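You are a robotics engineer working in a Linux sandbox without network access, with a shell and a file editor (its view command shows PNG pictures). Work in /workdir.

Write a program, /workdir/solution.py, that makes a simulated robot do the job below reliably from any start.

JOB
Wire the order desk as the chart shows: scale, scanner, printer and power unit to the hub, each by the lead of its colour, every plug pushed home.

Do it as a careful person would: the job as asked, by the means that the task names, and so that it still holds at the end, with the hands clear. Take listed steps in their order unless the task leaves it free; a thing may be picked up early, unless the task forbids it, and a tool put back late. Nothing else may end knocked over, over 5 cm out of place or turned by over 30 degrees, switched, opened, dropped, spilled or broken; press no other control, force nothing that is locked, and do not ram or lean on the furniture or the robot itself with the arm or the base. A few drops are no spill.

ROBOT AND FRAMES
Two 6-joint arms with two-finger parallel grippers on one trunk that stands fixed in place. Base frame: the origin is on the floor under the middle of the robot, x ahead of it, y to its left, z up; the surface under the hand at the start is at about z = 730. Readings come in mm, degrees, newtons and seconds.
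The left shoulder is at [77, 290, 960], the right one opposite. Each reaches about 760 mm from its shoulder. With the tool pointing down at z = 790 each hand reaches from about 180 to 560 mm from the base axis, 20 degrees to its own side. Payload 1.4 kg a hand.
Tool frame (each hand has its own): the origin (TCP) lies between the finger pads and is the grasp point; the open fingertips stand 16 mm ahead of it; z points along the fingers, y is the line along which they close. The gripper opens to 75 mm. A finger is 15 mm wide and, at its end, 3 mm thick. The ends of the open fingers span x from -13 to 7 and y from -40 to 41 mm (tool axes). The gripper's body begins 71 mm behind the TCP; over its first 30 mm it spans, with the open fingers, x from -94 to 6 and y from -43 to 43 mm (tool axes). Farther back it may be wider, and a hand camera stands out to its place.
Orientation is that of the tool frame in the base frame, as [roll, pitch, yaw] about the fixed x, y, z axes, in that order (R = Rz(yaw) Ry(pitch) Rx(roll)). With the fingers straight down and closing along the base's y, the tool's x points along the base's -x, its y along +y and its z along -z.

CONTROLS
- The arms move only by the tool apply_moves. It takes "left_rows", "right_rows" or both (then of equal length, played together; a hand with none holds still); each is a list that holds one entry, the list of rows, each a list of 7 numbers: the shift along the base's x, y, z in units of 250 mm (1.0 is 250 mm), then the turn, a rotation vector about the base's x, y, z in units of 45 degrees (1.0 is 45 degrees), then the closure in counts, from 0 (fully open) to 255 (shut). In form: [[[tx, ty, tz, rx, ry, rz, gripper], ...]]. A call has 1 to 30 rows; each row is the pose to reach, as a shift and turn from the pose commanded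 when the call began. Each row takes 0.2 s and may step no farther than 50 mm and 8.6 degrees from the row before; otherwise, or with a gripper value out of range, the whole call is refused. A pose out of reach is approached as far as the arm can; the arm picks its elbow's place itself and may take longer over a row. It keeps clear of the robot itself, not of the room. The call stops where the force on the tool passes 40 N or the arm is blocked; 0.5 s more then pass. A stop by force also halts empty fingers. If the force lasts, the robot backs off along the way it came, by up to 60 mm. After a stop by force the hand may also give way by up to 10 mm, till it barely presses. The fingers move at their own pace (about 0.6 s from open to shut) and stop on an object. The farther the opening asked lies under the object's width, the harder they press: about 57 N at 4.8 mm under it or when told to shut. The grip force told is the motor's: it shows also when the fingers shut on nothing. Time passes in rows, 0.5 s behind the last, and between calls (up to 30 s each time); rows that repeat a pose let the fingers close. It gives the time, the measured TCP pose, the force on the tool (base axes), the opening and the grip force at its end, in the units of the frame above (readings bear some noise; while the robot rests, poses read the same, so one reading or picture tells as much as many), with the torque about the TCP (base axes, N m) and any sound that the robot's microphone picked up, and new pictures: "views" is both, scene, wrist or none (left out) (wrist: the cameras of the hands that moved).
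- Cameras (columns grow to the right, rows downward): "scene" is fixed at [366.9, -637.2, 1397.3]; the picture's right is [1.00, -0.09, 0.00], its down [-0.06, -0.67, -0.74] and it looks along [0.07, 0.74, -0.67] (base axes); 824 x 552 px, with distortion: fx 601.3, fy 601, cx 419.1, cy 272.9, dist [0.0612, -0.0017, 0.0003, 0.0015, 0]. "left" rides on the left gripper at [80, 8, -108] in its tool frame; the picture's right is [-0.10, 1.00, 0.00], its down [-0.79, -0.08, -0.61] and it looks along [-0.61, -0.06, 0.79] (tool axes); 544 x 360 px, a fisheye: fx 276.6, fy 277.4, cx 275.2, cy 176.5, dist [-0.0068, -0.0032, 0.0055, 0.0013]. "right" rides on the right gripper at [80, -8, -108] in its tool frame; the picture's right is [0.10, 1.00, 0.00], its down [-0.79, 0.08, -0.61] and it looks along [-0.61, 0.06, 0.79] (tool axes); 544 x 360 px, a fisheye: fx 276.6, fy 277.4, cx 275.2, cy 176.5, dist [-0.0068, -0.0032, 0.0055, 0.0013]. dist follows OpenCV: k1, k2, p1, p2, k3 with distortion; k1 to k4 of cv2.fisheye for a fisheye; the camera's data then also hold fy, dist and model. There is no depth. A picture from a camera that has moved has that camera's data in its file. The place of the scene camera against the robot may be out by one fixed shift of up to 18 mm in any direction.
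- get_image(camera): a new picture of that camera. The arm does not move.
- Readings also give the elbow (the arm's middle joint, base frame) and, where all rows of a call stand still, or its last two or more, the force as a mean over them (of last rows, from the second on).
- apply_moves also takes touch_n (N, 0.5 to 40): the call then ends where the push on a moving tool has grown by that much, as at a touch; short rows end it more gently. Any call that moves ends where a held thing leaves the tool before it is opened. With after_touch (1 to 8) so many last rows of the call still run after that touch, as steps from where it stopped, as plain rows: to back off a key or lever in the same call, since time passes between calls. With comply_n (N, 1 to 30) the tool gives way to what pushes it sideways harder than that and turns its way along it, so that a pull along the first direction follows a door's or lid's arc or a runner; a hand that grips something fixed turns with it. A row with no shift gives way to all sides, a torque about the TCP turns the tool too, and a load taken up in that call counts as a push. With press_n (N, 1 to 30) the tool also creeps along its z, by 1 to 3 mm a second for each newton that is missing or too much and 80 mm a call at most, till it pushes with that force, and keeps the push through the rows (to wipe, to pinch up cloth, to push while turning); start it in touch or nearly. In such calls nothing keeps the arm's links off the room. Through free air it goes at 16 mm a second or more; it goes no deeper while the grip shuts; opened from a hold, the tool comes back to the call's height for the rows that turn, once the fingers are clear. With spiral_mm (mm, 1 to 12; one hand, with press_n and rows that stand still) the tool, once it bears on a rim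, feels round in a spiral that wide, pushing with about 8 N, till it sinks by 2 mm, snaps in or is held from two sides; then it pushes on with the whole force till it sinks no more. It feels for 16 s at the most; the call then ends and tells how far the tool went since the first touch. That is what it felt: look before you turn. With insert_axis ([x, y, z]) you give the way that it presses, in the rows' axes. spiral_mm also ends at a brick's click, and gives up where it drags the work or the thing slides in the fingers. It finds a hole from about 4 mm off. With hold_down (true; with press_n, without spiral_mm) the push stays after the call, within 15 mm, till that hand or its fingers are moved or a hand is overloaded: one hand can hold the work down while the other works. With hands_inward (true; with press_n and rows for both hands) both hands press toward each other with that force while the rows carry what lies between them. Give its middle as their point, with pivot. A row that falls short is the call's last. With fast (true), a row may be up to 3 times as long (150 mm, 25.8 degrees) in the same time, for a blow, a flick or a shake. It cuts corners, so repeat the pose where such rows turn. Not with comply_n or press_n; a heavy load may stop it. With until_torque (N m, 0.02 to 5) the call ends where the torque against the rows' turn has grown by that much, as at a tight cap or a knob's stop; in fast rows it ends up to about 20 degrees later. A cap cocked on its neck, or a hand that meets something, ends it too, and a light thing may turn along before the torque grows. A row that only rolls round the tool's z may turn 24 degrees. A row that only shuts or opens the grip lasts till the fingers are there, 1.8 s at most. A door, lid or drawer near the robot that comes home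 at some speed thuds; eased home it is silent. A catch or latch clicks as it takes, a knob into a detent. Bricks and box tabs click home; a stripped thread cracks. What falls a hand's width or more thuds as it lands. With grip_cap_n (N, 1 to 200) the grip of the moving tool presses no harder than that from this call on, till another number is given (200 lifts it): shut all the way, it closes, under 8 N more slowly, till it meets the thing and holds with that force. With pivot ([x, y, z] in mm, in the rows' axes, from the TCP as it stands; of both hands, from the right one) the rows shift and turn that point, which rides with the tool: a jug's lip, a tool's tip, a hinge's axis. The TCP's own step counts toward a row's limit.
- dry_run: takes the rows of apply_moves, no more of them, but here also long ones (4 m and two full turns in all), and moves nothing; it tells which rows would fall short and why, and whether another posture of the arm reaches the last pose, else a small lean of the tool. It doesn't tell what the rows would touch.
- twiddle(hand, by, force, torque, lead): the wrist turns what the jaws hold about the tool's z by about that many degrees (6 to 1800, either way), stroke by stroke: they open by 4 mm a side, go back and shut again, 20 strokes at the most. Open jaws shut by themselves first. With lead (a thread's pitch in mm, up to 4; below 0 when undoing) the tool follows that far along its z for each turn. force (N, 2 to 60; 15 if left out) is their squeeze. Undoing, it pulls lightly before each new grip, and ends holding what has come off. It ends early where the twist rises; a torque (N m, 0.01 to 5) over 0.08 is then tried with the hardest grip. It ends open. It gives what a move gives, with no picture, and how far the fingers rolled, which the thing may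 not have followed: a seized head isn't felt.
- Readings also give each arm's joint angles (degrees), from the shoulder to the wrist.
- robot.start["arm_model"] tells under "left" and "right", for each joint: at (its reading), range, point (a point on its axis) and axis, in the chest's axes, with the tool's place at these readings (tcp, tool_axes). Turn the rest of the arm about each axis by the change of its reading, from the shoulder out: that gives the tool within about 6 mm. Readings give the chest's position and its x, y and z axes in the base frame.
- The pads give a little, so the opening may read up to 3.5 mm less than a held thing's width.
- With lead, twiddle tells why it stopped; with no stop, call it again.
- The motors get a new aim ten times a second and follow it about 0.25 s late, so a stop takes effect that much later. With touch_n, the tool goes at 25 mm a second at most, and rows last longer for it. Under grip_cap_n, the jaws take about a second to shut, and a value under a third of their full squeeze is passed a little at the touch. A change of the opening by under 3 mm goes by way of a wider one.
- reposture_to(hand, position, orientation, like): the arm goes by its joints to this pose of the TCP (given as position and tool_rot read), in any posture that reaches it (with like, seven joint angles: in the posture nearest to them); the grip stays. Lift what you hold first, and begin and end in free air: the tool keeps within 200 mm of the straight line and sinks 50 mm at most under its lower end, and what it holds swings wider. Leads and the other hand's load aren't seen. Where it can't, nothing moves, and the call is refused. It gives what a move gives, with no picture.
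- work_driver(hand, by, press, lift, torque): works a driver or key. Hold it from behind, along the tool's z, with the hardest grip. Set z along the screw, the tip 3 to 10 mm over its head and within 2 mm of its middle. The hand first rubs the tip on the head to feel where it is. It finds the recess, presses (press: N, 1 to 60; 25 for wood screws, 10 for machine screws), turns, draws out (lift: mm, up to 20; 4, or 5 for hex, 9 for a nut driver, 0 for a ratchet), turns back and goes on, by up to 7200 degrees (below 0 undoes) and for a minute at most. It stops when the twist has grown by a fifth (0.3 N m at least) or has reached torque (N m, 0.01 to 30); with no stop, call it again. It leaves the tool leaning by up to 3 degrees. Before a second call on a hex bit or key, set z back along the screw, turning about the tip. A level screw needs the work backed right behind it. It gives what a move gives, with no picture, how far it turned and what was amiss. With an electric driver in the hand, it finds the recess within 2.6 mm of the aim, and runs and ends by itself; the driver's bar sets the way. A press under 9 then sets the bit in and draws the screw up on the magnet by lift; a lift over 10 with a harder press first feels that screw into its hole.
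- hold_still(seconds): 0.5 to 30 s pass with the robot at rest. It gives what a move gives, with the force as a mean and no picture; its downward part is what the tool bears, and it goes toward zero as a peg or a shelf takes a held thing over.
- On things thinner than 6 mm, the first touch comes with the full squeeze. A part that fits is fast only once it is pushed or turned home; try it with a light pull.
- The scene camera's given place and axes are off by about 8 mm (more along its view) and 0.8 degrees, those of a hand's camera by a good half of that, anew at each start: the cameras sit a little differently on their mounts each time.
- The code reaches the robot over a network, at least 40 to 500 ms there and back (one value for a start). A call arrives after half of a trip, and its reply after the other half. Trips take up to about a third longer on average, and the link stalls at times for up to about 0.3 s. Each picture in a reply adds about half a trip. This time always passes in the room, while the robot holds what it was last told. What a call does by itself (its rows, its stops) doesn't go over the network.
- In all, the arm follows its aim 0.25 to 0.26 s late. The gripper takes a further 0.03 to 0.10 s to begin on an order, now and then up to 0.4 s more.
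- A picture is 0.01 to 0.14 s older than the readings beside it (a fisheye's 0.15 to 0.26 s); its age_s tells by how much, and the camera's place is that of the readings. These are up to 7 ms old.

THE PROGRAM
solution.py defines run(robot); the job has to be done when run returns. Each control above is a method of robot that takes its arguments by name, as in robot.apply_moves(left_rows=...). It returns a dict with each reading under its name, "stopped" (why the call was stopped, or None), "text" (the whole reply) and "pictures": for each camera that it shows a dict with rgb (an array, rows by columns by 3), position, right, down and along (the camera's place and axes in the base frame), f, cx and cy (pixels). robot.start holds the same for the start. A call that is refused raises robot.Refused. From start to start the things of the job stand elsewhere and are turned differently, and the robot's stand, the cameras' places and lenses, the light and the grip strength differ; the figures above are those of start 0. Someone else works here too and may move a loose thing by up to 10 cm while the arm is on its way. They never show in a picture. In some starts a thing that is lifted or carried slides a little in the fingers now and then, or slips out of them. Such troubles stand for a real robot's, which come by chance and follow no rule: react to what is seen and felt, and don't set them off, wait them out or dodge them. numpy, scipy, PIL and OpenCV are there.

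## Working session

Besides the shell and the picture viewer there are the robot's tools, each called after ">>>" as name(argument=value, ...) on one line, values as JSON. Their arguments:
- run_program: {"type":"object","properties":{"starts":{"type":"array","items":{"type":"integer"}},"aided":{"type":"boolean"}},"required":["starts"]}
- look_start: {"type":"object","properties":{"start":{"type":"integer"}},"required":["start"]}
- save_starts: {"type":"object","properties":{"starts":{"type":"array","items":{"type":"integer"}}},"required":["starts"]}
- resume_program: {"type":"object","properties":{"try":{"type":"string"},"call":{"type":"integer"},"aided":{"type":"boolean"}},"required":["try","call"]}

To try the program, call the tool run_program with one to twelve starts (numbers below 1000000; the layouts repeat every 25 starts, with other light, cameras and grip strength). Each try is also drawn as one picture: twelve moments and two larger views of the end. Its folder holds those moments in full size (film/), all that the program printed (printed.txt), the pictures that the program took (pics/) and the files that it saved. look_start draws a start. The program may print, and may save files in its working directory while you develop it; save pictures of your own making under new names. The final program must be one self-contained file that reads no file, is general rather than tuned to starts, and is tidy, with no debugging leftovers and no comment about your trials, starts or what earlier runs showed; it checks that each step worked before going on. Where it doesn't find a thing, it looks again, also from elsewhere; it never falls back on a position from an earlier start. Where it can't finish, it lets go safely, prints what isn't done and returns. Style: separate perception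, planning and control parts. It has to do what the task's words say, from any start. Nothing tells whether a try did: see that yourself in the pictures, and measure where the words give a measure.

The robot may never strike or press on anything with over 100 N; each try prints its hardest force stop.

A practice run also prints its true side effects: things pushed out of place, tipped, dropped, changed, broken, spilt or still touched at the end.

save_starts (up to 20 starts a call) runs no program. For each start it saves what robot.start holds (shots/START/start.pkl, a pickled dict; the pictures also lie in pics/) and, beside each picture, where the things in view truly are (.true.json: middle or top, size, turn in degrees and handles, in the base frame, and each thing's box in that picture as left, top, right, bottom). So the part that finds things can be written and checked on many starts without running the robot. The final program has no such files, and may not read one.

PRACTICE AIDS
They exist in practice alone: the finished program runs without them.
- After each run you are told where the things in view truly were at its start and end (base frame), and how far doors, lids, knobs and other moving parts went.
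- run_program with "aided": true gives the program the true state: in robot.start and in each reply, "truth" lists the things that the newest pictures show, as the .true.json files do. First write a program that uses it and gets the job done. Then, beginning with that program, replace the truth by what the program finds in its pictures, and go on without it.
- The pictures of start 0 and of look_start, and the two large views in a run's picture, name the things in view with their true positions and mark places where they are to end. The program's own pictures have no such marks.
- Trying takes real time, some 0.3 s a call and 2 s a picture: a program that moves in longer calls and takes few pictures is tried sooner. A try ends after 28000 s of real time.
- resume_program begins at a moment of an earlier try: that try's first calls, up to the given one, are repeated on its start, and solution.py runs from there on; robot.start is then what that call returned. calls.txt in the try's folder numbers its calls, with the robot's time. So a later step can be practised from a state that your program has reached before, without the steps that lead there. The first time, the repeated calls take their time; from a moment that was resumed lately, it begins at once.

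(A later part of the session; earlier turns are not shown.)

```bash
cd /workdir && cat src/i_plan.py src/k_hand.py
```

```text
# ======================================================================================
# Planning
# ======================================================================================

FINGERS_DOWN = np.diag([-1.0, 1.0, -1.0])
FINGER_ROOM = 12.0
TRAVEL_Z = DESK_Z + 80.0
MOVE_COST = 3.5

# Grips as (tilt, back): those with which a plug can go into a socket, and steeper ones to move it about.
PLUGGING_GRIPS = ((42, 23), (46, 25), (50, 27))
MOVING_GRIPS = ((-10, 6), (5, 9), (20, 14), (35, 19))

# Where a plug cannot be taken in line, the hand comes askew by one of these, and the fingers turn it as they shut.
SKEWS = (0, -15, 15, -25, 25)

# Where the hand may wait before it comes down to a plug, as (back, up), the best first.
HOVERS = ((6, 38), (20, 36), (-8, 38), (10, 26), (30, 28))


@dataclass(frozen=True)
class Station:
    """A place to look from, by how far it lies to the left of the hub's middle and back from its front."""
    side: str
    left: float
    back: float = 150.0
    tilt: float = 18.0
    yaw: float = 0.0

    def may_show(self, port):
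        return self.left > -100 if port.colour in ("red", "yellow") else self.left < 100


STATIONS = (Station("left", 110), Station("left", 300), Station("right", -70), Station("right", -260))
OTHER_STATIONS = (Station("left", 200, 175, 10, 20), Station("right", -170, 175, 10, -15), Station("left", 20, 175, 10),
                  Station("right", 30, 175, 10, -10), Station("left", 390, 175, 10), Station("right", -350, 175, 10),
                  Station("left", 260, 130, 25, 20), Station("right", -120, 130, 5, 20), Station("left", 160, 130, 5, -20))


def facing(point, yaw, tilt):
    """Tool pose with the fingers swung forward from straight down by `tilt`, the camera behind them."""
    return Pose(heading(yaw, tilt) @ FINGERS_DOWN, point)


def meets_stand(tool, margin=4.0):
    """Whether the hand's camera would come too near the front edge of the robot's own stand."""
    x, _, z = tool.out([80, 0, -108]) - margin
    return x < (194 if z < 874 else 146)


def grip_on(shape, tilt, back):
    """The tool's pose in a plug's frame: `back` behind its shoulder, the fingertips level with its underside."""
    lowest = 6 * np.sin(np.radians(tilt)) + 16 * np.cos(np.radians(tilt))
    return facing([-back, 0, lowest - shape.height / 2 - 0.4], 0, tilt)


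def level(plug, skew=0.0):
    """The pose that a plug would have lying flat on the desk where it is, turned by `skew`."""
    return lying(plug.shape, plug.middle, yaw_of(plug.pose.R[:, 0]) + skew)


@dataclass(eq=False)
class Step:
    """One hand takes a plug and plugs it in ("plug"), lays it down at a spot ("move"), pulls it out of its socket
    to lay it down ("unplug") or pushes it home again ("press"); or it draws a piece of the bare lead to a spot ("draw")."""
    kind: str
    port: Port
    plug: Plug
    side: str
    grip: Pose
    cost: float
    skew: float = 0.0
    spot: Pose = None

    def grasp(self, plug):
        return level(plug, self.skew) @ self.grip


def taking(plug, grip, skew=0.0):
    """The low points of a lying plug and of the hand that comes down round it and shuts."""
    shape = plug.shape
    axis = [(x, 0, 1.5 - shape.height / 2) for x in np.arange(-shape.length, 1, 4)]
    fingers = [grip.out(hand_points(gap)) for gap in (shape.width, shape.width + FINGER_ROOM)]
    points = level(plug, skew).out(np.vstack([axis, *fingers]))
    return points[points[:, 2] < DESK_Z + SOCKET_HEIGHT + 10]


def askew(plug):
    """A cost for a plug that does not point toward the devices."""
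    return (yaw_of(plug.pose.R[:, 0]) / 55) ** 2


class Planner:
    """Finds out where the hands can go, and by which ways."""

    def __init__(self, desk, linkages):
        self.desk, self.linkages = desk, linkages

    def station(self, left, back, tilt, yaw=0.0):
        bank = self.desk.pose("bank")
        return Station("left" if bank.p[1] / 2 + left > 0 else "right", left, back, tilt, yaw)

    def station_over(self, point):
        """A station from which the camera looks steeply down on a point of the desk."""
        ahead, left, _ = self.desk.pose("bank").into(point)
        return self.station(80 * round(left / 80), max(150, 50 * round((10 - ahead) / 50)), 0)

    def station_behind(self, port):
        """A station from which the camera looks along a port's plug."""
        socket = self.desk.pose("bank").inv @ self.desk.socket(port)
        ahead, left, _ = 10 * np.round(socket.out([-150, 0, 0]) / 10)
        return self.station(left, -ahead, 18, 5 * round(yaw_of(socket.R[:, 0]) / 5))

    def room(self, tool, gap):
        return self.desk.clearance(tool.out(hand_points(gap)))

    def room_along(self, start, end, gap):
        return min(self.room(pose, gap) for pose in between(start, end, 10, 10))

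    def strain(self, side, tool, margin=2.0):
        """From 0 for a pose that an arm takes with ease to 1 at a joint's end; infinite where it cannot."""
        linkage = self.linkages[side]
        if meets_stand(tool, 2 * margin):
            return np.inf
        angles = linkage.solve(tool, linkage.at)
        spare = np.minimum(angles - linkage.range[:, 0], linkage.range[:, 1] - angles).min()
        if (spare < 2 + 2 * margin or np.abs(linkage.pose(angles).step_to(tool)).max() > 0.5
                or self.desk.clearance(linkage.wrist_points(angles)) < Linkage.WRIST_RADIUS + 1.5 * margin):
            return np.inf
        return max(0.0, 1 - spare / 35)

    def over(self, grasp, gap):
        """Where the hand waits and looks before it comes down to a grasp."""
        ahead = np.array([grasp.R[1, 1], -grasp.R[0, 1], 0])
        poses = [grasp.shifted([0, 0, up] - back * ahead) for back, up in HOVERS]
        if self.room_along(grasp, poses[0], gap) > 8 and not meets_stand(poses[0]):
            return poses[0]
        return max(poses, key=lambda pose: min(self.room_along(grasp, pose, gap), 8) - 20 * meets_stand(pose))

    def can_take(self, side, grasp, shape, margin=2.0):
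        gap = shape.width + FINGER_ROOM
        if self.room(grasp, gap) < margin or np.isinf(self.strain(side, grasp, margin)):
            return False
        over = self.over(grasp, gap)
        return self.room_along(grasp, over, gap) > margin and np.isfinite(self.strain(side, over, margin))

    def route(self, start, goal, gap, carried=0.0):
        """Waypoints to a goal: up, across clear of the devices and of the plugs in them, and down."""
        points = np.vstack([hand_points(gap), goal.into(goal.p + [carried, 0, -11])])
        routes = []
        for z, back in itertools.product((TRAVEL_Z, TRAVEL_Z + 55), range(0, 160, 10)):
            ends = [Pose(pose.R, [min(pose.p[0], max(start.p[0], goal.p[0]) - back), pose.p[1], max(pose.p[2], z)])
                    for pose in (start, goal)]
            across = [ends[0]] + between(*ends, 15, 10)
            lack = max(0.0, 16 - min(self.desk.clearance(pose.out(points)) for pose in across))
            routes.append((lack + 4 * any(map(meets_stand, across)), ends))
            if not routes[-1][0]:
                break
        ends = min(routes, key=lambda entry: entry[0])[1]
        rise = Pose(start.R, [start.p[0] - min(start.p[0] - ends[0].p[0], 25), *ends[0].p[1:]])
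        return [rise, *ends, goal] if self.room(rise, gap) > 8 else [*ends, goal]

    def room_at(self, port, grip):
        """How near the hand comes to a device while the plug goes in."""
        socket = self.desk.socket(port)
        return min(self.room(socket @ Pose(None, [-back, 0, 0]) @ grip, port.shape.width + 4) for back in (0, port.shape.tip + 8))

    def grips_for(self, port):
        """Grips with which a plug can go home, each with a cost for how near the hand comes to a device."""
        grips = [(grip_on(port.shape, tilt, back), 0.05 * (tilt - 42)) for tilt, back in PLUGGING_GRIPS]
        grips = [(grip, cost + max(0.0, 4 - self.room_at(port, grip))) for grip, cost in grips]
        least = min(cost for _, cost in grips)
        return [(grip, cost - least) for grip, cost in grips if cost < least + 1.5]

    def is_cramped(self, port):
        return not any(self.room_at(port, grip) > 1.5 and np.isfinite(self.side_cost(side, port, grip))
                       for grip, _ in self.grips_for(port) for side in self.linkages)

    def before(self, port, grip):
        """Where the hand waits and looks before it goes to a socket."""
        socket, gap = self.desk.socket(port), port.shape.width + FINGER_ROOM
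        poses = [socket @ Pose(None, [-40 - port.shape.tip, aside, 22]) @ grip for aside in (0, 12, -12, 24, -24)]
        return max(poses, key=lambda pose: min(self.room(pose, gap), 10))

    def side_cost(self, side, port, grip):
        """A cost for working at a socket with this hand."""
        socket = self.desk.socket(port)
        across = (self.desk.pose("bank").p[1] / 2 - socket.p[1]) * (1 if side == "left" else -1)
        return max(0.0, across) / 60 + 2 * self.strain(side, socket @ grip)

    def socket_steps(self, kind, port, cost):
        grip = min(self.grips_for(port), key=lambda entry: entry[1])[0]
        return [Step(kind, port, seated_plug(self.desk, port), side, grip, cost + self.side_cost(side, port, grip))
                for side in self.linkages]

    def ways_to_take(self, port, plug, grips, skews=SKEWS):
        """The steps in which a hand gets at a lying thing with one of some grips, given as (kind, grip, cost)."""
        for skew in skews:
            steps = [Step(kind, port, plug, side, grip, cost + abs(skew) / 15, skew)
                     for kind, grip, cost in grips for side in self.linkages]
            steps = [step for step in steps if self.can_take(step.side, step.grasp(plug), plug.shape)]
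            for step in steps:
                grasp = step.grasp(plug)
                squeeze = 1.5 * plug.doubt + 2 - self.room(grasp, plug.shape.width + FINGER_ROOM)
                step.cost += 2 * self.strain(step.side, grasp) + max(0.0, squeeze) / 5
            if steps:
                return steps
        return []


def moving_grips(kind, shape, best_tilt):
    return [(kind, grip_on(shape, tilt, back), MOVE_COST + abs(tilt - best_tilt) / 40) for tilt, back in MOVING_GRIPS]


def with_lead(leads, lead):
    return tuple(lead if other.colour == lead.colour else other for other in leads)


class Outlook:
    """Chooses the next step by looking ahead over all orders of plugging in, for one in which no lead hinders another.

    A state of the desk is a tuple of leads. `history` lists the steps that were tried before.
    """

    HOPELESS = 16.0
    TROUBLED = 4.0

    def __init__(self, planner, history):
        self.planner, self.desk, self.history = planner, planner.desk, history
        self.closed = {}
        for name in ("plugged", "ways", "clash", "snag", "troubles", "hindrance", "rest"):
            setattr(self, name, lru_cache(None)(getattr(self, name)))

    def work(self, leads):
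        return [(lead, port) for lead in leads for port in lead.loose_ports if self.desk.knows(port)]

    def plugged(self, lead, port):
        after = with_plug_at(lead, port, self.desk.socket(port))
        return after if after.loose_ports else self.closed.setdefault(lead.colour, after)

    def staleness(self, step):
        """A cost for doing again what was done before, above all with the same hand and at the same place."""
        same_place = sum(np.linalg.norm(old.plug.middle - step.plug.middle) < 20 for old in self.history if old.port == step.port)
        return 2.0 * same_place + sum(1.5 * (step.kind != "plug") + 0.7 * (old.side == step.side)
                                      for old in self.history if (old.kind, old.port) == (step.kind, step.port))

    def ways(self, lead, port):
        """The steps in which a hand gets at a port's loose plug, with their costs apart from any lead in the way."""
        plug = lead.ends[port]
        grips = [("plug", grip, cost) for grip, cost in self.planner.grips_for(port)] + moving_grips("move", plug.shape, 30)
        steps = self.planner.ways_to_take(port, plug, grips)
        for step in steps:
            step.cost += askew(plug) + 4 * max(0.0, 0.8 - plug.score) + self.staleness(step)
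            step.cost += self.planner.side_cost(step.side, port, step.grip) if step.kind == "plug" else 0.0
        return steps

    def clash(self, plug, grip, skew, other):
        if other.colour == plug.colour:
            return clash(other, taking(plug, grip, skew), spared=plug.middle)
        return clash(other, taking(plug, grip, skew), plug.doubt)

    def snag(self, lead, port, other):
        return 0.0 if other is lead else snag(lead, lead.ends[port], self.desk.socket(port), other)

    def troubles(self, lead, port, other):
        """For each of the ways to take a plug, a cost for another lead being in the way, or its own."""
        clashes = [self.clash(step.plug, step.grip, step.skew, other) for step in self.ways(lead, port)]
        return np.array(clashes) + self.snag(lead, port, other)

    def costs(self, leads, lead, port):
        """The cost of getting a plug home by each of the ways; after a move it has yet to be taken again."""
        costs = [step.cost + 2.5 * (step.kind == "move") for step in self.ways(lead, port)]
        return costs + sum(self.troubles(lead, port, other) for other in leads)

    def rest(self, leads):
        """The least cost of all that is left to do, and the ports that are troublesome in that order."""
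        plans = []
        for lead, port in self.work(leads):
            cost = self.costs(leads, lead, port).min(initial=self.HOPELESS)
            later, troubled = self.rest(with_lead(leads, self.plugged(lead, port)))
            plans.append((cost + later, troubled + [port] * int(cost > self.TROUBLED)))
        return min(plans, key=lambda plan: plan[0], default=(0.0, []))

    def hindrance(self, lead, port, other):
        """A quick guess at `troubles`, by the usual grip alone."""
        return self.clash(lead.ends[port], grip_on(port.shape, *PLUGGING_GRIPS[0]), 0, other) + self.snag(lead, port, other)

    def glance(self, leads, changed):
        """A quick guess at how well a lead that was moved will lie among the others."""
        leads = with_lead(leads, changed)
        raised = [self.plugged(lead, port) for lead, port in self.work(leads) if lead is not changed]
        cost = sum(self.hindrance(lead, port, changed) for lead, port in self.work(leads) if lead is not changed)
        for _, port in self.work([changed]):
            plug = changed.ends[port]
            grasp = level(plug) @ grip_on(port.shape, *PLUGGING_GRIPS[0])
            cost += (askew(plug) + 4 * meets_stand(grasp, 12) + 3 * max(0.0, 0.8 - plug.score)
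                     + np.clip(20 - self.planner.room(grasp, port.shape.width + FINGER_ROOM), 0, 30) / 4
                     + sum(self.hindrance(changed, port, other) for other in leads)
                     + 0.3 * sum(self.hindrance(changed, port, other) for other in raised))
        return cost

    def judged(self, leads, options, count=3):
        """The few that look best of some (step with a spot, its lead afterward), with all that they leave to do."""
        options = [(step, after) for step, after in options if not is_taut(after, step.spot.p)]
        options.sort(key=lambda option: option[0].cost + self.glance(leads, option[1]))
        reached = ((step, after) for step, after in options if self.planner.can_take(step.side, step.spot @ step.grip, step.plug.shape))
        return [(step, self.rest(with_lead(leads, after))[0]) for step, after in itertools.islice(reached, count)]

    def ending_at(self, leads, lead, step, spot, cost):
        """A step with a spot to go to, and with the cost of the other leads on the way there."""
        points = taking(replace(step.plug, pose=spot), step.grip)
        cost += sum(snag(lead, step.plug, spot, other) + clash(other, points, 3.0) for other in leads if other is not lead)
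        return replace(step, spot=spot, cost=step.cost + cost)

    def layings(self, leads, lead, step):
        """Good spots for a plug that a step takes, in line with its port: before it, or on the way there."""
        socket, options = self.desk.socket(step.port), []
        now = socket.into(step.plug.middle)
        for back, aside in itertools.product((50, 70, 90, 110, 130), np.arange(min(now[1], 0) - 80, max(now[1], 0) + 90, 20)):
            spot = lying(step.port.shape, socket.out([-back, aside, 0]), yaw_of(socket.R[:, 0]))
            cost = (abs(aside) + abs(aside - now[1])) / 250 + abs(back - 80) / 100
            options.append((self.ending_at(leads, lead, step, spot, cost), with_plug_at(lead, step.port, spot)))
        return self.judged(leads, options)

    def spot_for(self, leads, step):
        """The best spot for a plug that has been lifted, or None. `leads` are by colour, as they lay before."""
        layings = self.layings(tuple(leads.values()), leads[step.port.colour], step)
        return min(layings, key=lambda option: option[0].cost + option[1])[0].spot if layings else None

    def cheapest(self, leads, steps):
        """Of some steps that take a lying thing, a list of the best one, with the cost of the leads in its way."""
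        steps = [(step, sum(self.clash(step.plug, step.grip, step.skew, other) for other in leads)) for step in steps]
        steps = [replace(step, cost=step.cost + cost) for step, cost in steps if cost < 8]
        return sorted(steps, key=lambda step: step.cost)[:1]

    def drawings(self, leads, lead, port):
        """Good ways to shift a lead, and the port's plug with it, by a piece of it."""
        options = []
        for link, pieces in pieces_of(lead, port).items():
            ways = [way for piece in pieces for way in self.planner.ways_to_take(port, piece, moving_grips("draw", PIECE, 8), [0])]
            for step, yaw, far in itertools.product(self.cheapest(leads, ways), range(0, 360, 45), (45, 90)):
                spot = step.plug.pose.shifted(far * heading(yaw)[:, 0])
                cost = 1.5 + far / 100 + self.staleness(step)
                options.append((self.ending_at(leads, lead, step, spot, cost), with_piece_at(lead, link, step.plug, spot)))
        return self.judged(leads, options)

    def remedies(self, leads, lead, port):
        """The steps that put one end of a lead elsewhere, each with the cost of all that it leaves to do."""
        if port in self.desk.seated:
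            step = min(self.planner.socket_steps("unplug", port, 2 * MOVE_COST), key=lambda step: step.cost)
            steps = [replace(step, cost=step.cost + self.staleness(step))]
        else:
            steps = self.cheapest(leads, [way for way in self.ways(lead, port) if way.kind == "move"])
        return [option for step in steps for option in self.layings(leads, lead, step)] + self.drawings(leads, lead, port)

    def next_step(self, leads):
        """The most promising step, or None."""
        options = []
        for lead, port in self.work(leads):
            later = self.rest(with_lead(leads, self.plugged(lead, port)))[0] - 0.3 * (MATE[port] in self.desk.seated)
            snags = sum(self.snag(lead, port, other) for other in leads)
            for step in self.cheapest(leads, [way for way in self.ways(lead, port) if way.kind == "plug"]):
                options.append((step.cost + snags + later, step))
        unaided, troubled = self.rest(leads)
        hindered = [(lead, port) for lead, port in self.work(leads) if port in troubled]
        tangled = [other for lead, port in hindered for cause in leads if self.hindrance(lead, port, cause) > 2 for other in (lead, cause)]
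        for lead, port in dict.fromkeys(hindered + [(lead, end) for lead in tangled for end in filter(self.desk.knows, lead.ends)]):
            options += [(step.cost + later + 8 * (later > unaided - 1), step) for step, later in self.remedies(leads, lead, port)]
        note_options(unaided, troubled, options)
        return min((option for option in options if np.isfinite(option[0])), key=lambda option: option[0], default=(0, None))[1]


class Search:
    """Where across a socket's mouth the way in may be, after the places that were tried in vain."""

    def __init__(self):
        line = np.arange(-6, 6.01, 0.2)
        self.places = np.stack(np.meshgrid(line, line, indexing="ij"), -1)
        distance = np.linalg.norm(self.places / [0.9, 1.1], axis=-1)
        self.belief = np.exp(-0.5 * distance ** 2) + 0.03 * np.exp(-0.5 * (distance / 2.2) ** 2)

    def _catch(self, place):
        return 0.85 / (1 + (np.linalg.norm(self.places - place, axis=-1) / 1.1) ** 6)

    def best(self):
        return self.places[np.unravel_index(np.argmax(cv2.GaussianBlur(self.belief, (0, 0), 3.5)), self.belief.shape)]

    def promise(self, place):
        """The chance at a place, against that at the best one."""
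        return (self.belief * self._catch(place)).sum() / (self.belief * self._catch(self.best())).sum()

    def rule_out(self, place):
        self.belief *= 1 - self._catch(place)


# ======================================================================================
# Control: one arm
# ======================================================================================

FALLS_SHORT = "the arm falls short"


def counts_for(gap):
    return float(np.clip(255.0 * (1 - gap / 75.0), 0, 255))


class Setback(Exception):
    """A step did not work out; the job goes on with a fresh look."""


class Hand:
    """One arm with its gripper and camera. Its methods take and give true poses, not read ones."""

    def __init__(self, robot, side, sounds):
        self.robot, self.side, self.sounds = robot, side, sounds
        self.sign = 1 if side == "left" else -1
        self.linkage = Linkage(robot.start, side)
        picture = robot.start["pictures"][side]
        self.lens = Lens(picture)
        self._take_readings(robot.start)
        self.aim = self.goal = self.read
        self.free_moves = 0
        self.counts = 0.0
        self.error = np.zeros(6)
        self.fixed_at = None
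        self.nominal_mount = self.mount = self.read.inv @ read_camera(picture)
        self.mount_steps = []
        self.load = self.taken = None

    def _call(self, control, **arguments):
        reply = getattr(self.robot, control)(**arguments)
        for line in reply.get("text", "").splitlines():
            if line.startswith("heard:"):
                self.sounds.update(snap=line.count("snap"), pop=line.count("pop"))
        return reply

    def _take_readings(self, reply):
        self.read = read_tool(reply, self.side)
        self.angles = self.linkage.solve(self.read, np.array(reply[self.side + "_joint angles"])[Linkage.JOINTS])
        self.gap = reply[self.side + "_finger_gap"]

    @property
    def tool(self):
        return self.read.nudged(self.error)

    @property
    def target(self):
        """Where the tool was last told to be."""
        return self.goal.nudged(self.error)

    @property
    def holds(self):
        return self.load is not None and -3.0 < self.gap - self.load.shape.width < 1.5

    def as_read(self, pose):
        return pose.nudged(-self.error)

    def _rows(self, aims):
        rows = [[*map(float, step[3:] / 250), *map(float, step[:3] / 45), self.counts] for step in map(self.aim.step_to, aims)]
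        return {self.side + "_rows": [rows]}

    def _play(self, aims):
        """Sends aims as rows, with rows between those that lie far apart. Returns why the arm stopped."""
        aims = [pose for start, end in zip([self.aim] + aims, aims) for pose in between(start, end, 48, 8.3)]
        for first in range(0, len(aims), 30):
            part = aims[first:first + 30]
            reply = self._call("apply_moves", **self._rows(part))
            self._take_readings(reply)
            self.aim = part[-1]
            stopped = reply["stopped"] or (FALLS_SHORT if "out of reach" in reply["text"] else None)
            if stopped:
                self.aim, self.goal, self.free_moves = self.read, self.read, 0
            if stopped or "leant on" in reply["text"]:
                return stopped or "the arm touches something"
        return None

    def follow(self, poses, forces=None, point=None):
        """Goes through poses, one a row, leading each joint by its dead band and by what the forces need."""
        angles, aims = self.angles, []
        lead = np.zeros(6)
        for index, pose in enumerate(poses):
            self.goal = self.as_read(pose)
            before, angles = angles, self.linkage.solve(self.goal, angles)
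            lead = np.clip(lead + (angles - before) * 6, -1, 1)
            aim = angles + lead * Linkage.DEAD_BAND
            if forces is not None:
                aim = aim + self.linkage.wind_up(angles, forces[index], self.linkage.pose(angles).out(point))
            aims.append(self.goal @ self.linkage.pose(angles).inv @ self.linkage.pose(aim))
        return self._play(aims)

    def move(self, *waypoints, pace=40.0, rest=0, free=True):
        """Goes along straight lines; `pace` is in mm a row. A free move also teaches where the aim truly is."""
        poses = [self.target]
        for waypoint in waypoints:
            if waypoint is waypoints[-1] or np.abs(poses[-1].step_to(waypoint)).max() > 1:
                poses += between(poses[-1], waypoint, pace, 7.0)
        stopped = self.follow(poses[1:] + poses[-1:] * rest)
        miss = self.goal.step_to(self.read)
        far = np.linalg.norm(miss[3:]) > 10
        if free and not stopped and (not far or self.goal.p[2] > DESK_Z + 35):
            self.free_moves = 1 if far else self.free_moves + 1
            self.aim = self.aim.nudged(miss * max(0.8 / self.free_moves, 0.2))
        return stopped

    def shift(self, by, **options):
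        return self.move(self.target.shifted(by), **options)

    def grip(self, gap):
        self.counts = counts_for(gap)
        self._play([self.aim])

    def picture(self):
        view = View(self.lens, self._call("get_image", camera=self.side)["pictures"][self.side], self.tool, self.gap)
        if self.gap > 45:
            mount = fit_mount(view, self.nominal_mount) if len(self.mount_steps) < 7 else None
            if mount is not None:
                self.mount_steps.append(self.nominal_mount.step_to(mount))
                self.mount = self.nominal_mount.nudged(np.median(self.mount_steps, axis=0))
        view.camera = self.tool @ self.mount
        hidden = hidden_by_hand(self.lens, self.mount, self.gap).astype(np.uint8)
        if self.load is not None:
            draw_plug(hidden, view, self.load.shape, self.tool @ self.load.pose)
        view.hidden = view.covered = hidden > 0
        return view

    def look(self, desk):
        """A picture, placed by the fronts in it; that also renews the arm's error."""
        view = self.picture()
        near = self.fixed_at is not None and np.abs(self.fixed_at.step_to(self.read) / [1, 1, 1, 8, 8, 8]).max() < 12
        doubt = (0.7, 2.0) if near else (2.5, 3.0)
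        desk.locate(view, doubt)
        desk.discover(view, doubt)
        if view.located:
            self.error = self.read.step_to(view.camera @ self.mount.inv)
            self.fixed_at = self.read
        note_look(self, view, desk)
        return view
```

```bash
cd /workdir && cat src/a_head.py src/b_things.py src/b_zarm.py; cat shim.py | head -150
```

```text
"""Wires the order desk: four leads, eight plugs, each pushed home in the socket of its colour.

The arms' readings are off by degrees, so every fine measure is taken from a hand camera: the print
on the devices' fronts tells where the camera is, and a plug's outline tells where the plug is.
Units are mm and degrees. The file has four parts: models, perception, planning and control.
"""
import base64
import itertools
import zlib
from collections import Counter
from contextlib import suppress
from dataclasses import dataclass, replace
from functools import lru_cache

import cv2
import numpy as np
from scipy import ndimage
from scipy.spatial.transform import Rotation


# ======================================================================================
# Geometry
# ======================================================================================

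def turn(vector):
    """Rotation matrix of a rotation vector in degrees."""
    return cv2.Rodrigues(np.radians(np.asarray(vector, float)))[0]


def turn_vector(matrix):
    return np.degrees(cv2.Rodrigues(matrix)[0].ravel())


def heading(yaw, pitch=0.0, roll=0.0):
    """Axes of a thing whose x points along yaw, raised by pitch."""
    return turn([0, 0, yaw]) @ turn([0, -pitch, 0]) @ turn([roll, 0, 0])


def yaw_of(vector):
    return float(np.degrees(np.arctan2(vector[1], vector[0])))


def wrap(angle):
    return (angle + 180.0) % 360.0 - 180.0


def unit(vector):
    return vector / (np.linalg.norm(vector, axis=-1, keepdims=True) + 1e-12)


def pitch_of(vector):
    return float(np.degrees(np.arctan2(vector[2], np.hypot(vector[0], vector[1]))))


class Pose:
    """A rigid frame: its axes R (columns) and its origin p."""

    def __init__(self, R=None, p=(0.0, 0.0, 0.0)):
        self.R = np.eye(3) if R is None else np.asarray(R, float)
        self.p = np.asarray(p, float)

    def __matmul__(self, other):
        return Pose(self.R @ other.R, self.R @ other.p + self.p)

    @property
    def inv(self):
        return Pose(self.R.T, -self.R.T @ self.p)

    def out(self, points):
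        """Points of this frame, in the outer one."""
        return np.asarray(points, float) @ self.R.T + self.p

    def into(self, points):
        return (np.asarray(points, float) - self.p) @ self.R

    def shifted(self, by):
        return Pose(self.R, self.p + by)

    def nudged(self, step, about=None):
        """Turned by step[:3] about a point (the origin if none), then shifted by step[3:]."""
        about = self.p if about is None else about
        R = turn(step[:3])
        return Pose(R @ self.R, about + R @ (self.p - about) + step[3:])

    def step_to(self, other):
        return np.concatenate([turn_vector(other.R @ self.R.T), other.p - self.p])


def between(start, end, most_mm, most_degrees):
    """Poses in even steps from start (left out) to end."""
    step = start.step_to(end)
    count = int(max(1, np.ceil(np.linalg.norm(step[3:]) / most_mm), np.ceil(np.linalg.norm(step[:3]) / most_degrees)))
    return [start.nudged(step * (k + 1) / count) for k in range(count)]


# ======================================================================================
# Models of the things
# ======================================================================================

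DESK_Z = 730.0
SOCKET_HEIGHT = 40.0
STRIP_HEIGHT = 22.5
PRINT_GRAIN = 0.5
PRINT_TOP, PRINT_BOTTOM = 66.0, 4.0


class Front:
    """A device's front, in the frame of the body that it belongs to (y to the left, z up).

    Hub, scanner and power unit are screwed down in one line and make up one body, the bank.
    `rows` are the lines of print (first, last, height) besides the sockets' own words and strips.
    """

    def __init__(self, name, body, left, right, sockets, rows):
        self.name, self.body, self.left, self.right, self.sockets = name, body, left, right, sockets
        self.pale = body != "bank"
        packed = np.frombuffer(zlib.decompress(base64.b64decode(PRINT[name])), np.uint8)
        levels = np.stack([packed >> shift & 3 for shift in (6, 4, 2, 0)], 1)
        self.ink = levels.reshape(-1, round((left - right) / PRINT_GRAIN)).astype(np.float32) / 3
        self.outline = np.array([(u, v) for u in np.linspace(left, right, 5) for v in (PRINT_BOTTOM, PRINT_TOP)])
        patches = []
        for middle in sockets.values():
            patches += [(middle + side, STRIP_HEIGHT, 7, 6.5) for side in (-14, 14)]
            patches += [(middle + side, 58.5, 7, 6.5) for side in (-13, -4.5, 4.5, 13)]
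            patches += [(middle, SOCKET_HEIGHT, 10, 8)]
        for first, last, height in rows:
            patches += [(u, height, 7, 6.5) for u in np.linspace(first, last, int(abs(last - first) / 9) + 2)]
        self.patches = np.array(patches, float)


FRONTS = {front.name: front for front in (
    Front("hub", "bank", 92, -92, {"red": 69.0, "yellow": 23.0, "blue": -23.0, "white": -69.0}, [(45, -45, 10.5)]),
    Front("scanner", "bank", 171, 111, {"red": 141.0}, [(163, 119, 10.5)]),
    Front("power", "bank", -119, -163, {"white": -141.0}, [(-134, -148, 10.5)]),
    Front("printer", "printer", 22, -88, {"blue": 0.0}, [(-10, -77, 10.5)]),
    Front("scale", "scale", 142, -22, {"yellow": 0.0}, [(102, 25, 11), (136, 72, 30), (136, 72, 54)]),
)}
BODIES = {"bank": FRONTS["hub"], "printer": FRONTS["printer"], "scale": FRONTS["scale"]}


def box(low, high):
    return np.array([(x, y, z) for x in (low[0], high[0]) for y in (low[1], high[1]) for z in (low[2], high[2])], float)


# The devices as boxes (lowest and highest corner) in the frame of their body.
BOXES = {
    "bank": [((0, -95, 0), (135, 95, 68)), ((0, 111, 0), (90, 171, 68)), ((0, -164, 0), (90, -118, 68)),
             ((-1, 112, 138), (68, 171, 188)), ((45, 128, 68), (80, 154, 150))],
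    "printer": [((0, -157, 0), (150, 23, 85)), ((15, -157, 85), (150, 23, 128))],
    "scale": [((0, -28, 0), (190, 152, 75))],
}


class Shape:
    """A kind of plug. Its frame lies in the shoulder of its body; x points along the metal tip.

    `sunk` is how far the shoulder is past a socket's rim when the plug is home.
    """

    BOOT = 10.0

    def __init__(self, name, length, width, height, tip, sunk=0.0, round_body=False):
        self.name, self.length, self.width, self.height = name, length, width, height
        self.tip, self.sunk = tip, sunk
        angles = np.radians(np.arange(0, 360, 15) + 7.5)
        circle = np.stack([np.cos(angles), np.sin(angles)], 1)
        bevel = 1.0
        corner = np.array([width, height]) / 2 - bevel
        rim = circle * (width / 2 - bevel) if round_body else np.sign(circle) * corner
        self.body = np.vstack([self._ring(x, rim + circle * bevel * grow) for x, grow in
                               ((0, 0.3), (-0.3, 0.75), (-bevel, 1), (bevel - length, 1), (0.3 - length, 0.75), (-length, 0.3))])
        self.boot = np.vstack([self._ring(-length, circle * 4.0), self._ring(-length - self.BOOT, circle * 3.0)])
        self.tail = np.vstack([self._ring(-length - self.BOOT - x, circle * 2.3) for x in (0, 8)])

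    @staticmethod
    def _ring(x, points):
        return np.column_stack([np.full(len(points), float(x)), points])


USB_A = Shape("USB-A", 27.0, 16.2, 9.2, 10)
USB_C = Shape("USB-C", 26.7, 13.3, 8.3, 7, 0.6)
JACK = Shape("jack", 28.3, 11.55, 11.55, 14, 0.9, round_body=True)
BARREL = Shape("barrel", 28.5, 11.9, 11.9, 10, 1.2, round_body=True)
NETWORK = Shape("network", 27.0, 14.25, 11.1, 14, 0.3)

# A piece of bare lead, as the fingers make room for it.
PIECE = Shape("piece", 20.0, 10.0, 4.6, 0)

# The chart: for each lead, its two sockets from left to right, with the plug that each takes.
WIRING = {
    "red": (("scanner", JACK), ("hub", USB_A)),
    "white": (("hub", BARREL), ("power", BARREL)),
    "yellow": (("scale", USB_C), ("hub", USB_A)),
    "blue": (("hub", NETWORK), ("printer", NETWORK)),
}


@dataclass(frozen=True)
class Port:
    device: str
    colour: str
    shape: Shape

    def __str__(self):
        return f"the {self.colour} lead's plug in the {self.device}"


PORTS = [Port(device, colour, shape) for colour, ends in WIRING.items() for device, shape in ends]
MATE = {port: other for port in PORTS for other in PORTS if other.colour == port.colour and other != port}
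ENDS = {colour: [port for port in PORTS if port.colour == colour] for colour in WIRING}
SCALE_PORT = Port("scale", "yellow", USB_C)

# A lead's length between its boots, and its bends at rest: at both boots and at eleven even places between them.
LEAD_LENGTH = {"red": 266.0, "white": 266.0, "yellow": 360.0, "blue": 360.0}
SHORT_BENDS = np.radians([1, -10, 3, 19, 26, 33, 36, 33, 26, 19, 3, -10, 1])
LONG_BENDS = np.radians([1, -7, 26, 29, 22, 14, 10, 14, 22, 29, 26, -7, 1])
REST_BENDS = {"red": SHORT_BENDS, "white": SHORT_BENDS, "yellow": LONG_BENDS, "blue": LONG_BENDS}
LEAD_RADIUS = 2.3

# A socket's mouth stands out of its front by so much, and a plug that is home rests against it.
RIM = 0.8

# A finger's corners in the tool frame, y counted outward from its pad.
FINGER = np.array([(6, 0, 16), (6, 2.4, 16), (-4.5, 0, 16), (-4.5, 2.4, 16), (6, 7.5, -10), (6, 0, -10),
                   (6, 24.5, -49), (6, 25.5, -68), (6, 0, -68), (-45, 0, -40), (-45, 20, -60), (-18, 0, -3)], float)
FINGER_PIECES = ((0, 1, 2, 3, 4, 5, 11), (4, 5, 6, 7, 8, 9, 10, 11))


@lru_cache(64)
def hand_points(gap):
    """Points on the edges of the fingers, of the gripper's plate and of the camera, in the tool frame."""
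    half = gap / 2
    edges = [[(6, half + 25, -66), (6, half + 7, -10), (6, half + 2.4, 16), (-5, half + 2.4, 16), (-40, half + 14, -22),
              (-60, half + 22, -36), (-96, 36, -48), (-96, 0, -48)],
             [(-96, 0, -70), (-96, 42, -70), (3, 42, -70), (3, 42, -83), (-96, 42, -83), (-96, 0, -100)],
             [(75, 22, -100), (105, 22, -112), (90, 22, -138)], [(105, 22, -112), (105, 0, -112)]]
    points = np.vstack([np.linspace(a, b, int(np.linalg.norm(np.subtract(a, b)) / 8) + 2)
                        for edge in edges for a, b in zip(edge, edge[1:])])
    return np.vstack([points, points * [1, -1, 1]])


class Linkage:
    """An arm's kinematics, and its joints as springs with friction. Poses are as read."""

    JOINTS = [0, 1, 3, 4, 5, 6]
    STIFFNESS = np.radians([80.0, 80.0, 80.0, 10.0, 10.0, 10.0]) * 1000
    DEAD_BAND = np.array([0.18, 0.43, 0.30, 0.33, 0.24, 0.24])
    WRIST_RADIUS = 30.0

    def __init__(self, start, side):
        model, chest = start["arm_model"][side], np.array(start["chest position"])
        self.at = np.array(model["at"])[self.JOINTS]
        self.range = np.array(model["range"], float)[self.JOINTS]
        self.points = np.array(model["point"])[self.JOINTS] + chest
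        self.axes = unit(np.array(model["axis"], float)[self.JOINTS])
        self.rest = Pose(Rotation.from_matrix(np.array(model["tool_axes"]).T).as_matrix(), model["tcp"] + chest)

    def chain(self, angles):
        """The tool's pose, and each joint's axis and point, at these angles."""
        R, p, axes, points = np.eye(3), np.zeros(3), [], []
        for axis, point, angle in zip(self.axes, self.points, angles - self.at):
            axes.append(R @ axis)
            points.append(R @ point + p)
            R = R @ turn(axis * angle)
            p = points[-1] - R @ point
        return Pose(R, p) @ self.rest, np.array(axes), np.array(points)

    def pose(self, angles):
        return self.chain(angles)[0]

    def solve(self, pose, angles):
        """Joint angles for a pose, starting from near ones."""
        for _ in range(30):
            tool, axes, points = self.chain(angles)
            jacobian = np.vstack([axes.T, np.radians(np.cross(axes, tool.p - points)).T])
            step = np.linalg.solve(jacobian.T @ jacobian + 1e-4 * np.eye(6), jacobian.T @ tool.step_to(pose))
            angles = angles + step * min(1.0, 25 / (np.abs(step).max() + 1e-9))
            if np.abs(step).max() < 0.002:
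                break
        return angles

    def wrist_points(self, angles):
        """Middles of the balls that hold the wrist's motors."""
        tool, axes, points = self.chain(angles)
        return np.vstack([np.linspace(tool.out([-44, 0, -115]), points[3], 6), points[4] + np.outer([-10, 15], axes[4])])

    def wind_up(self, angles, force, point):
        """How far the joints' aims must lead their angles for the tool to exert a force at a point."""
        _, axes, points = self.chain(angles)
        return np.cross(axes, point - points) @ force / self.STIFFNESS


# ---- dev shim
import pickle, os, time
np.set_printoptions(precision=2, suppress=True, linewidth=220)
_F = None
_S = dict(n=0, t=0, truth=[], looks=[], t0=time.time())
RESUME = None
def note(*a):
    global _F
    if _F is None: _F = open('log.txt', 'w')
    print(*a, file=_F, flush=True)
class Spy:
    def __init__(s, r):
        s.r = r; s.start = r.start; s.Refused = r.Refused
        if RESUME:
            for p in RESUME['start']['pictures'].values(): p['rgb'] = np.zeros((360, 544, 3), np.uint8)
            s.start = {**RESUME['start'], **r.start, 'pictures': RESUME['start']['pictures']}
        pickle.dump({**s.start, 'pictures': {k: {a: b for a, b in p.items() if a != 'rgb'} for k, p in s.start['pictures'].items()}}, open('start.pkl', 'wb'))
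    def __getattr__(s, k):
        def f(**kw):
            o = getattr(s.r, k)(**kw); _S['n'] += 1
            if 'time_s' in o: _S['t'] = o['time_s']
            if o.get('truth'): _S['truth'] = o['truth']
            if k == 'apply_moves':
                h = 'left' if 'left_rows' in kw else 'right'
                ex = [l for l in o['text'].split('\n') if not l.startswith(('left_', 'right_', 'chest', 'time', 'stops so')) and 'joints allow' not in l]
                note('    #%d t=%.0f' % (_S['n'], o['time_s']), h[0], len(kw[h + '_rows'][0]), o[h + '_position'], 'F', o[h + '_contact_force'], 'gap', o[h + '_finger_gap'], ex or '')
            elif k == 'dry_run' and 'short' in o['text']: note('    #%d' % _S['n'], o['text'][:200])
            return o
        return f
def ang(P): return 'yaw %.1f pitch %.1f roll %.1f' % (yaw_of(P.R[:, 0]), pitch_of(P.R[:, 0]), pitch_of(P.R[:, 1]))
def _p(P): return (P.R, P.p)
def note_look(hand, view, desk):
    note('   look #%d' % _S['n'], hand.side[0], view.located and view.good, hand.error)
    _S['looks'].append(dict(n=_S['n'], side=hand.side, camera=_p(view.camera), mount=_p(hand.mount), read=_p(hand.read), gap=hand.gap, located=view.located,
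        names=list(desk.names), places=desk.places.copy(), cov=desk.covariance.copy(), seated=[PORTS.index(p) for p in desk.seated], truth=_S['truth'],
        load=hand.load and (hand.load.colour, hand.load.shape.name, _p(hand.load.pose))))
    pickle.dump(_S['looks'], open('looks.pkl', 'wb'))
def _d(Q): return '%s %s' % (Q.p.round(1), turn_vector(Q.R).round(1))
def _nm(q): return '%s/%s' % (q.colour[0], q.device[:3])
def _tilt(g): return 90 + pitch_of(g.R[:, 2]) if g.R[0, 2] > 0 else -90 - pitch_of(g.R[:, 2])
def note_taken(hand, grip, squared, share):
    note('  taken gap %.1f share %.2f' % (hand.gap, share), 'vs plan', _d(grip @ hand.taken), 'vs guess', _d(squared.inv @ hand.taken))
def note_load(hand, taken, pose, share, slid, slid_share, moved):
    note('  load gap %.1f' % hand.gap, 'tight %.2f' % share, _d(taken.inv @ pose), 'moved %.1f' % moved, 'loose %.2f' % slid_share, _d(taken.inv @ slid))
def _ds(s): return '%s:%s:%s%.0f' % (s.kind[0], _nm(s.port), s.side[0], _tilt(s.grip))
def note_options(unaided, troubled, options):
    best = {}
    for c, s in sorted(options, key=lambda o: o[0]): best.setdefault((s.kind, s.port), (c, s))
    note(' options rest %.1f' % unaided, [_nm(p) for p in troubled], ' '.join('%s=%.1f(%.1f)' % (_ds(s), c, s.cost) for c, s in list(best.values())[:10]))
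def note_step(job, step):
    L = tuple(job.leads.values()); O = Outlook(job.planner, []); own = job.leads.get(step.port.colour); cc = ''
    if own is not None and not step.plug.raised:
        goal = step.spot or job.desk.socket(step.port)
        cc = ' '.join(['c%s%.1f' % (o.colour[0], v) for o in L for v in [O.clash(step.plug, step.grip, step.skew, o)] if v > .5] + ['s%s%.1f' % (o.colour[0], v) for o in L if o is not own for v in [snag(own, step.plug, goal, o)] if v > .5])
    note('STEP #%d t=%.0f real=%.0f' % (_S['n'], _S['t'], time.time() - _S['t0']), step.kind, _nm(step.port), step.side, 'tilt %.0f' % _tilt(step.grip), 'SKEW %d' % step.skew if step.skew else '', 'cost %.1f' % step.cost,
         step.plug.middle.round(0), 'yaw %.0f' % yaw_of(step.plug.pose.R[:, 0]), 'SPOT %s' % step.spot.p.round(0) if step.spot is not None else '', 'GUESS' if not step.plug.score else '', cc)
    _S.setdefault('moments', []).append(dict(n=_S['n'], line='STEP #%d %s' % (_S['n'], _ds(step)), desk=(list(job.desk.names), job.desk.places.copy(), [PORTS.index(p) for p in job.desk.seated]),
        leads={c: dict(ends=[(p.pose.R, p.pose.p, p.score) for p in l.ends.values()], curve=l.curve, dips=l.dips, miss=0) for c, l in job.leads.items()},
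        step=(step.kind, PORTS.index(step.port), step.side, _p(step.grip), _p(step.plug.pose), step.spot and _p(step.spot), step.skew)))
    pickle.dump(_S['moments'], open('moments.pkl', 'wb'))
def note_plugs(job):
    plugs = job.plugs
    note('PLUGS', ' '.join('%s(%d,%d|%d|%.2f)' % (_nm(q), *p.middle[:2], yaw_of(p.pose.R[:, 0]), p.score) for q, p in plugs.items()), 'missing', [_nm(q) for q in job.open_ports if q not in plugs])
    note(' dips', [(L.colour[0], c[0], int(run), round(ch, 2)) for L in job.leads.values() for c, run, ch in L.dips if L.colour < c], 'gaps', ' '.join('%s %.1f' % (_nm(p), g) for p, g in job.gaps.items()))
    note(' map', job.desk.names, job.desk.places.round(1).tolist())
def note_contrary(job, port, seen):
    if job.contrary[port]: note('CONTRARY #%d' % _S['n'], _nm(port), seen)
def _seat(desk, view, port):
    P = find_seated(view, desk, port)
    return '%s %s' % (_nm(port), P and '%s %.2f' % (desk.socket(port).into(P.pose.p).round(1), P.score))
def note_seat(worker, hand, port): note('SEAT', _seat(worker.desk, hand.look(worker.desk), port))
def note_all_seats(job):
    note('GAPS', ' '.join('%s %.1f' % (_nm(p), g) for p, g in job.gaps.items()))
    note('END t=%.0f real=%.0f' % (_S['t'], time.time() - _S['t0']), dict(job.worker.sounds), [_nm(p) for p in job.open_ports])
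def _state(o):
    return {k: (('Pose', v.R, v.p) if isinstance(v, Pose) else v) for k, v in vars(o).items() if k not in ('robot', 'lens', 'linkage', 'load', 'sounds')}
def checkpoint(job):
    d = job.desk
    pickle.dump(dict(hands={s: _state(h) for s, h in job.worker.hands.items()}, desk=(d.names, d.places, d.covariance, [PORTS.index(p) for p in d.seated]), n=_S['n'],
        sounds=dict(job.worker.sounds), shoves=job.shoves), open('ck_%d.pkl' % _S['n'], 'wb'))
    note('CHECKPOINT', _S['n'])
    if _S['t'] > 1300: note('END cut'); raise SystemExit
def resumed(job, robot):
    if RESUME:
        c = RESUME; _S['n'] = c['n']
        for s, h in job.worker.hands.items():
            for k, v in c['hands'][s].items(): setattr(h, k, Pose(v[1], v[2]) if isinstance(v, tuple) and v[0] == 'Pose' else v)
        d = job.desk; d.names, d.places, d.covariance = c['desk'][:3]; d.seated.update(PORTS[i] for i in c['desk'][3])
        job.worker.sounds.update(c['sounds']); job.shoves = c['shoves']
        job.find_bank = lambda: True
    return job
_run = run
def run(robot):
    import traceback, sys, io
    out, sys.stdout = sys.stdout, io.StringIO()
    try: _run(robot)
    except SystemExit: print('CUT')
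    except Exception: note('END CRASH', traceback.format_exc()); print('CRASH')
    text, sys.stdout = sys.stdout.getvalue().splitlines(), out
    print(len([l for l in text if l.startswith('Setback')]), 'setbacks;', ' '.join(l for l in text if not l.startswith('Setback'))[:120])
```

```bash
cd /workdir && grep -n "STEP\|SETBACK\| map \|stopped\|force" runs/029_start79/log.txt | cut -c1-230 | head -60; echo ------; sed -n '/STEP shove/,/CHECKPOINT/p' runs/029_start79/log.txt | cut -c1-250 | head -50
```

```text
24: map ['bank', 'printer', 'scale'] [[532.8, 102.9, 0.3], [581.5, -114.7, -15.2], [571.8, 311.2, 29.4]]
25:STEP shove
41: map ['bank', 'printer', 'scale'] [[532.8, 102.6, 0.2], [581.1, -115.1, -15.3], [571.0, 324.1, 24.7]]
42:STEP shove
46:    #29 t=46 l 10 [516.6, 414.3, 779.0] F [-0.2, -0.8, 1.4] gap 0.0 ['stopped in row 8 (left hand): the force on the tool passed its limit at 40 N (the readings are from after the stop); the commanded pose is now the measured o
57: map ['bank', 'printer', 'scale'] [[532.7, 102.5, 0.1], [580.8, -115.5, -15.6], [570.8, 326.8, 23.5]]
59:STEP #34 t=54 real=98 plug r/hub left tilt 46  cost 0.5 [406. 142. 735.] yaw -18   
85:    #51 t=79 l 6 [513.3, 169.9, 774.1] F [-1.7, -0.2, 1.2] gap 15.6 ['stopped in row 6 (left hand): the arm was blocked; the commanded pose is now the measured one']
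87:    #52 t=82 l 9 [514.9, 169.6, 774.5] F [-0.4, -0.4, -0.2] gap 15.6 ['heard: snap', 'stopped in row 9 (left hand): the arm was blocked; the commanded pose is now the measured one']
108: map ['bank', 'printer', 'scale'] [[532.6, 102.6, 0.0], [580.4, -115.2, -15.7], [570.8, 326.9, 23.6]]
110:STEP #62 t=96 real=176 plug r/sca left tilt 50  cost 0.1 [463. 239. 736.] yaw 17   
136:    #79 t=122 l 6 [507.4, 241.7, 772.8] F [-1.5, -1.3, 2.5] gap 10.1 ['stopped in row 6 (left hand): the arm was blocked; the commanded pose is now the measured one']
138:    #80 t=125 l 9 [512.6, 241.1, 773.2] F [-0.9, -0.8, -0.3] gap 10.1 ['heard: snap', 'stopped in row 9 (left hand): the arm was blocked; the commanded pose is now the measured one']
140:    #81 t=127 l 5 [513.0, 241.7, 772.8] F [-1.5, -0.6, 0.4] gap 10.1 ['stopped in row 5 (left hand): the arm was blocked; the commanded pose is now the measured one']
158: map ['bank', 'printer', 'scale'] [[532.6, 102.7, 0.0], [580.4, -115.1, -15.6], [570.7, 327.0, 23.6]]
160:STEP #89 t=137 real=252 plug w/hub right tilt 42  cost 0.0 [480.  44. 736.] yaw 7   
208: map ['bank', 'printer', 'scale'] [[532.7, 102.6, 0.1], [580.4, -115.1, -15.5], [570.8, 326.9, 23.6]]
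210:STEP #117 t=176 real=327 plug w/pow right tilt 42  cost 0.0 [492. -30. 736.] yaw 1   
258: map ['bank', 'printer', 'scale'] [[532.7, 102.6, 0.1], [580.6, -115.2, -15.5], [570.8, 326.9, 23.6]]
260:STEP #145 t=214 real=392 plug y/hub left tilt 42  cost 0.0 [451. 282. 735.] yaw 3   
287:    #163 t=240 l 6 [500.6, 128.1, 771.0] F [0.3, -0.8, 0.1] gap 15.6 ['stopped in row 6 (left hand): the arm was blocked; the commanded pose is now the measured one']
303:    #171 t=255 l 6 [517.0, 124.5, 776.9] F [-1.0, -0.2, 0.2] gap 15.6 ['heard: snap', 'stopped in row 6 (left hand): the arm was blocked; the commanded pose is now the measured one']
324: map ['bank', 'printer', 'scale'] [[532.7, 102.7, 0.1], [580.5, -115.0, -15.5], [570.7, 327.0, 23.6]]
326:STEP #181 t=268 real=490 plug y/sca left tilt 42  cost 1.2 [437. 420. 735.] yaw 59   
387:SETBACK the plug does not go in
403: map ['bank', 'printer', 'scale'] [[532.8, 102.7, 0.1], [580.4, -114.9, -15.5], [570.7, 327.2, 23.6]]
405:STEP #225 t=339 real=639 plug y/sca left tilt 42  cost 0.8 [480. 308. 735.] yaw 19   
460:SETBACK something is in the hand's way
476: map ['bank', 'printer', 'scale'] [[532.8, 102.7, 0.1], [580.3, -114.8, -15.5], [570.6, 327.0, 23.6]]
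478:STEP #266 t=401 real=783 plug y/sca left tilt 46  cost 3.5 [481. 307. 735.] yaw 18   
495:    #278 t=415 l 6 [528.6, 313.0, 781.3] F [-1.3, 1.3, 1.6] gap 12.8 ['stopped in row 6 (left hand): the force on the tool passed its limit at 40 N (the readings are from after the stop); the commanded pose is now the measured
499:    #280 t=417 l 8 [524.2, 313.9, 782.1] F [-2.1, -0.1, 1.2] gap 12.8 ['stopped in row 5 (left hand): the force on the tool passed its limit at 42 N (the readings are from after the stop); the commanded pose is now the measure
501:SETBACK stopped in row 5 (left hand): the force on the tool passed its limit at 42 N (the readings are from after the stop); the commanded pose is now the measured one
517: map ['bank', 'printer', 'scale'] [[532.8, 102.7, 0.1], [580.3, -114.8, -15.4], [570.6, 327.0, 23.5]]
519:STEP #291 t=432 real=858 plug y/sca left tilt 46  cost 6.2 [480. 310. 735.] yaw 19   
540:    #305 t=449 l 8 [522.8, 313.2, 781.5] F [-1.4, -1.6, 2.3] gap 12.8 ['stopped in row 2 (left hand): the force on the tool passed its limit at 45 N (the readings are from after the stop); the commanded pose is now the measure
542:SETBACK stopped in row 2 (left hand): the force on the tool passed its limit at 45 N (the readings are from after the stop); the commanded pose is now the measured one
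558: map ['bank', 'printer', 'scale'] [[532.8, 102.7, 0.1], [580.2, -114.7, -15.4], [570.6, 327.1, 23.4]]
560:STEP #316 t=464 real=934 draw y/sca left tilt 5  cost 5.5 [388. 280. 733.] yaw 36 SPOT [365. 318. 733.]  
584: map ['bank', 'printer', 'scale'] [[532.8, 102.7, 0.1], [580.3, -114.8, -15.4], [570.6, 327.1, 23.5]]
586:STEP #332 t=488 real=976 plug y/sca left tilt 42  cost 3.0 [455. 327. 735.] yaw 18   
642:SETBACK something is in the hand's way
658: map ['bank', 'printer', 'scale'] [[532.8, 102.7, 0.1], [580.2, -114.8, -15.4], [570.8, 327.0, 23.6]]
660:STEP #374 t=552 real=1130 plug y/sca left tilt 42  cost 9.6 [478. 307. 735.] yaw 20   
713:SETBACK something is in the hand's way
729: map ['bank', 'printer', 'scale'] [[532.7, 102.8, 0.1], [580.2, -114.7, -15.4], [570.8, 327.0, 23.6]]
731:STEP #414 t=613 real=1281 draw y/sca left tilt 5  cost 7.7 [415. 286. 733.] yaw 7 SPOT [425. 332. 733.]  
745:SETBACK the fingers do not catch the lead
758: map ['bank', 'printer', 'scale'] [[532.7, 102.8, 0.1], [580.2, -114.8, -15.4], [570.8, 327.1, 23.6]]
760:STEP #431 t=636 real=1324 plug y/sca left tilt 42  cost 12.2 [480. 307. 734.] yaw 11   
820:SETBACK something is in the hand's way
836: map ['bank', 'printer', 'scale'] [[532.7, 102.7, 0.1], [580.1, -114.7, -15.4], [570.9, 327.0, 23.6]]
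838:STEP #475 t=707 real=1483 plug y/sca left tilt 42  cost 15.0 [479. 306. 735.] yaw 19   
898:SETBACK the plug does not go in
914: map ['bank', 'printer', 'scale'] [[532.7, 102.8, 0.1], [580.1, -114.7, -15.4], [570.8, 327.1, 23.5]]
916:STEP #518 t=775 real=1638 plug b/hub left tilt 42  cost 0.0 [355.  39. 736.] yaw 3   
942:    #535 t=800 l 6 [511.7, 79.2, 777.2] F [0.2, -0.2, -1.0] gap 13.6 ['stopped in row 6 (left hand): the arm was blocked; the commanded pose is now the measured one']
944:    #536 t=803 l 9 [516.2, 79.3, 777.6] F [0.4, -0.3, -0.2] gap 13.6 ['heard: snap', 'stopped in row 9 (left hand): the arm was blocked; the commanded pose is now the measured one']
962: map ['bank', 'printer', 'scale'] [[532.8, 102.8, 0.1], [580.3, -114.8, -15.4], [570.8, 327.1, 23.6]]
964:STEP #544 t=814 real=1708 plug b/pri right tilt 42  cost 0.8 [ 369. -132.  736.] yaw -44   
------
STEP shove
    #16 t=24 l 10 [494.7, 374.2, 784.8] F [-0.2, -0.4, -0.4] gap 0.0 
   look #17 l {'scanner': 10, 'scale': 26} [-0.33 -2.51  0.59 -8.65  0.82  8.13]
    #18 t=26 l 6 [510.9, 389.6, 781.3] F [0.4, 0.4, 0.2] gap 0.0 
    #19 t=28 l 10 [519.1, 414.7, 785.5] F [-15.4, -12.7, 2.9] gap 0.0 
    #20 t=30 l 4 [518.2, 405.0, 778.0] F [-1.7, -0.9, 1.5] gap 0.0 
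    #21 t=31 l 6 [496.2, 372.6, 780.5] F [0.7, 1.3, -0.1] gap 0.0 
CHECKPOINT 21
STEP shove
    #26 t=42 l 10 [499.6, 393.6, 783.0] F [-0.8, -0.2, 0.5] gap 0.0 
   look #27 l {'scanner': 5, 'scale': 25} [ 0.1  -2.26  0.73 -8.7   2.48  7.8 ]
    #28 t=44 l 6 [515.5, 407.2, 780.5] F [1.1, -0.4, -1.6] gap 0.0 
    #29 t=46 l 10 [516.6, 414.3, 779.0] F [-0.2, -0.8, 1.4] gap 0.0 ['stopped in row 8 (left hand): the force on the tool passed its limit at 40 N (the readings are from after the stop); the commanded pose is now the measured one']
    #30 t=48 l 4 [504.0, 395.7, 787.0] F [0.2, 1.2, -0.5] gap 0.0 
CHECKPOINT 30
```

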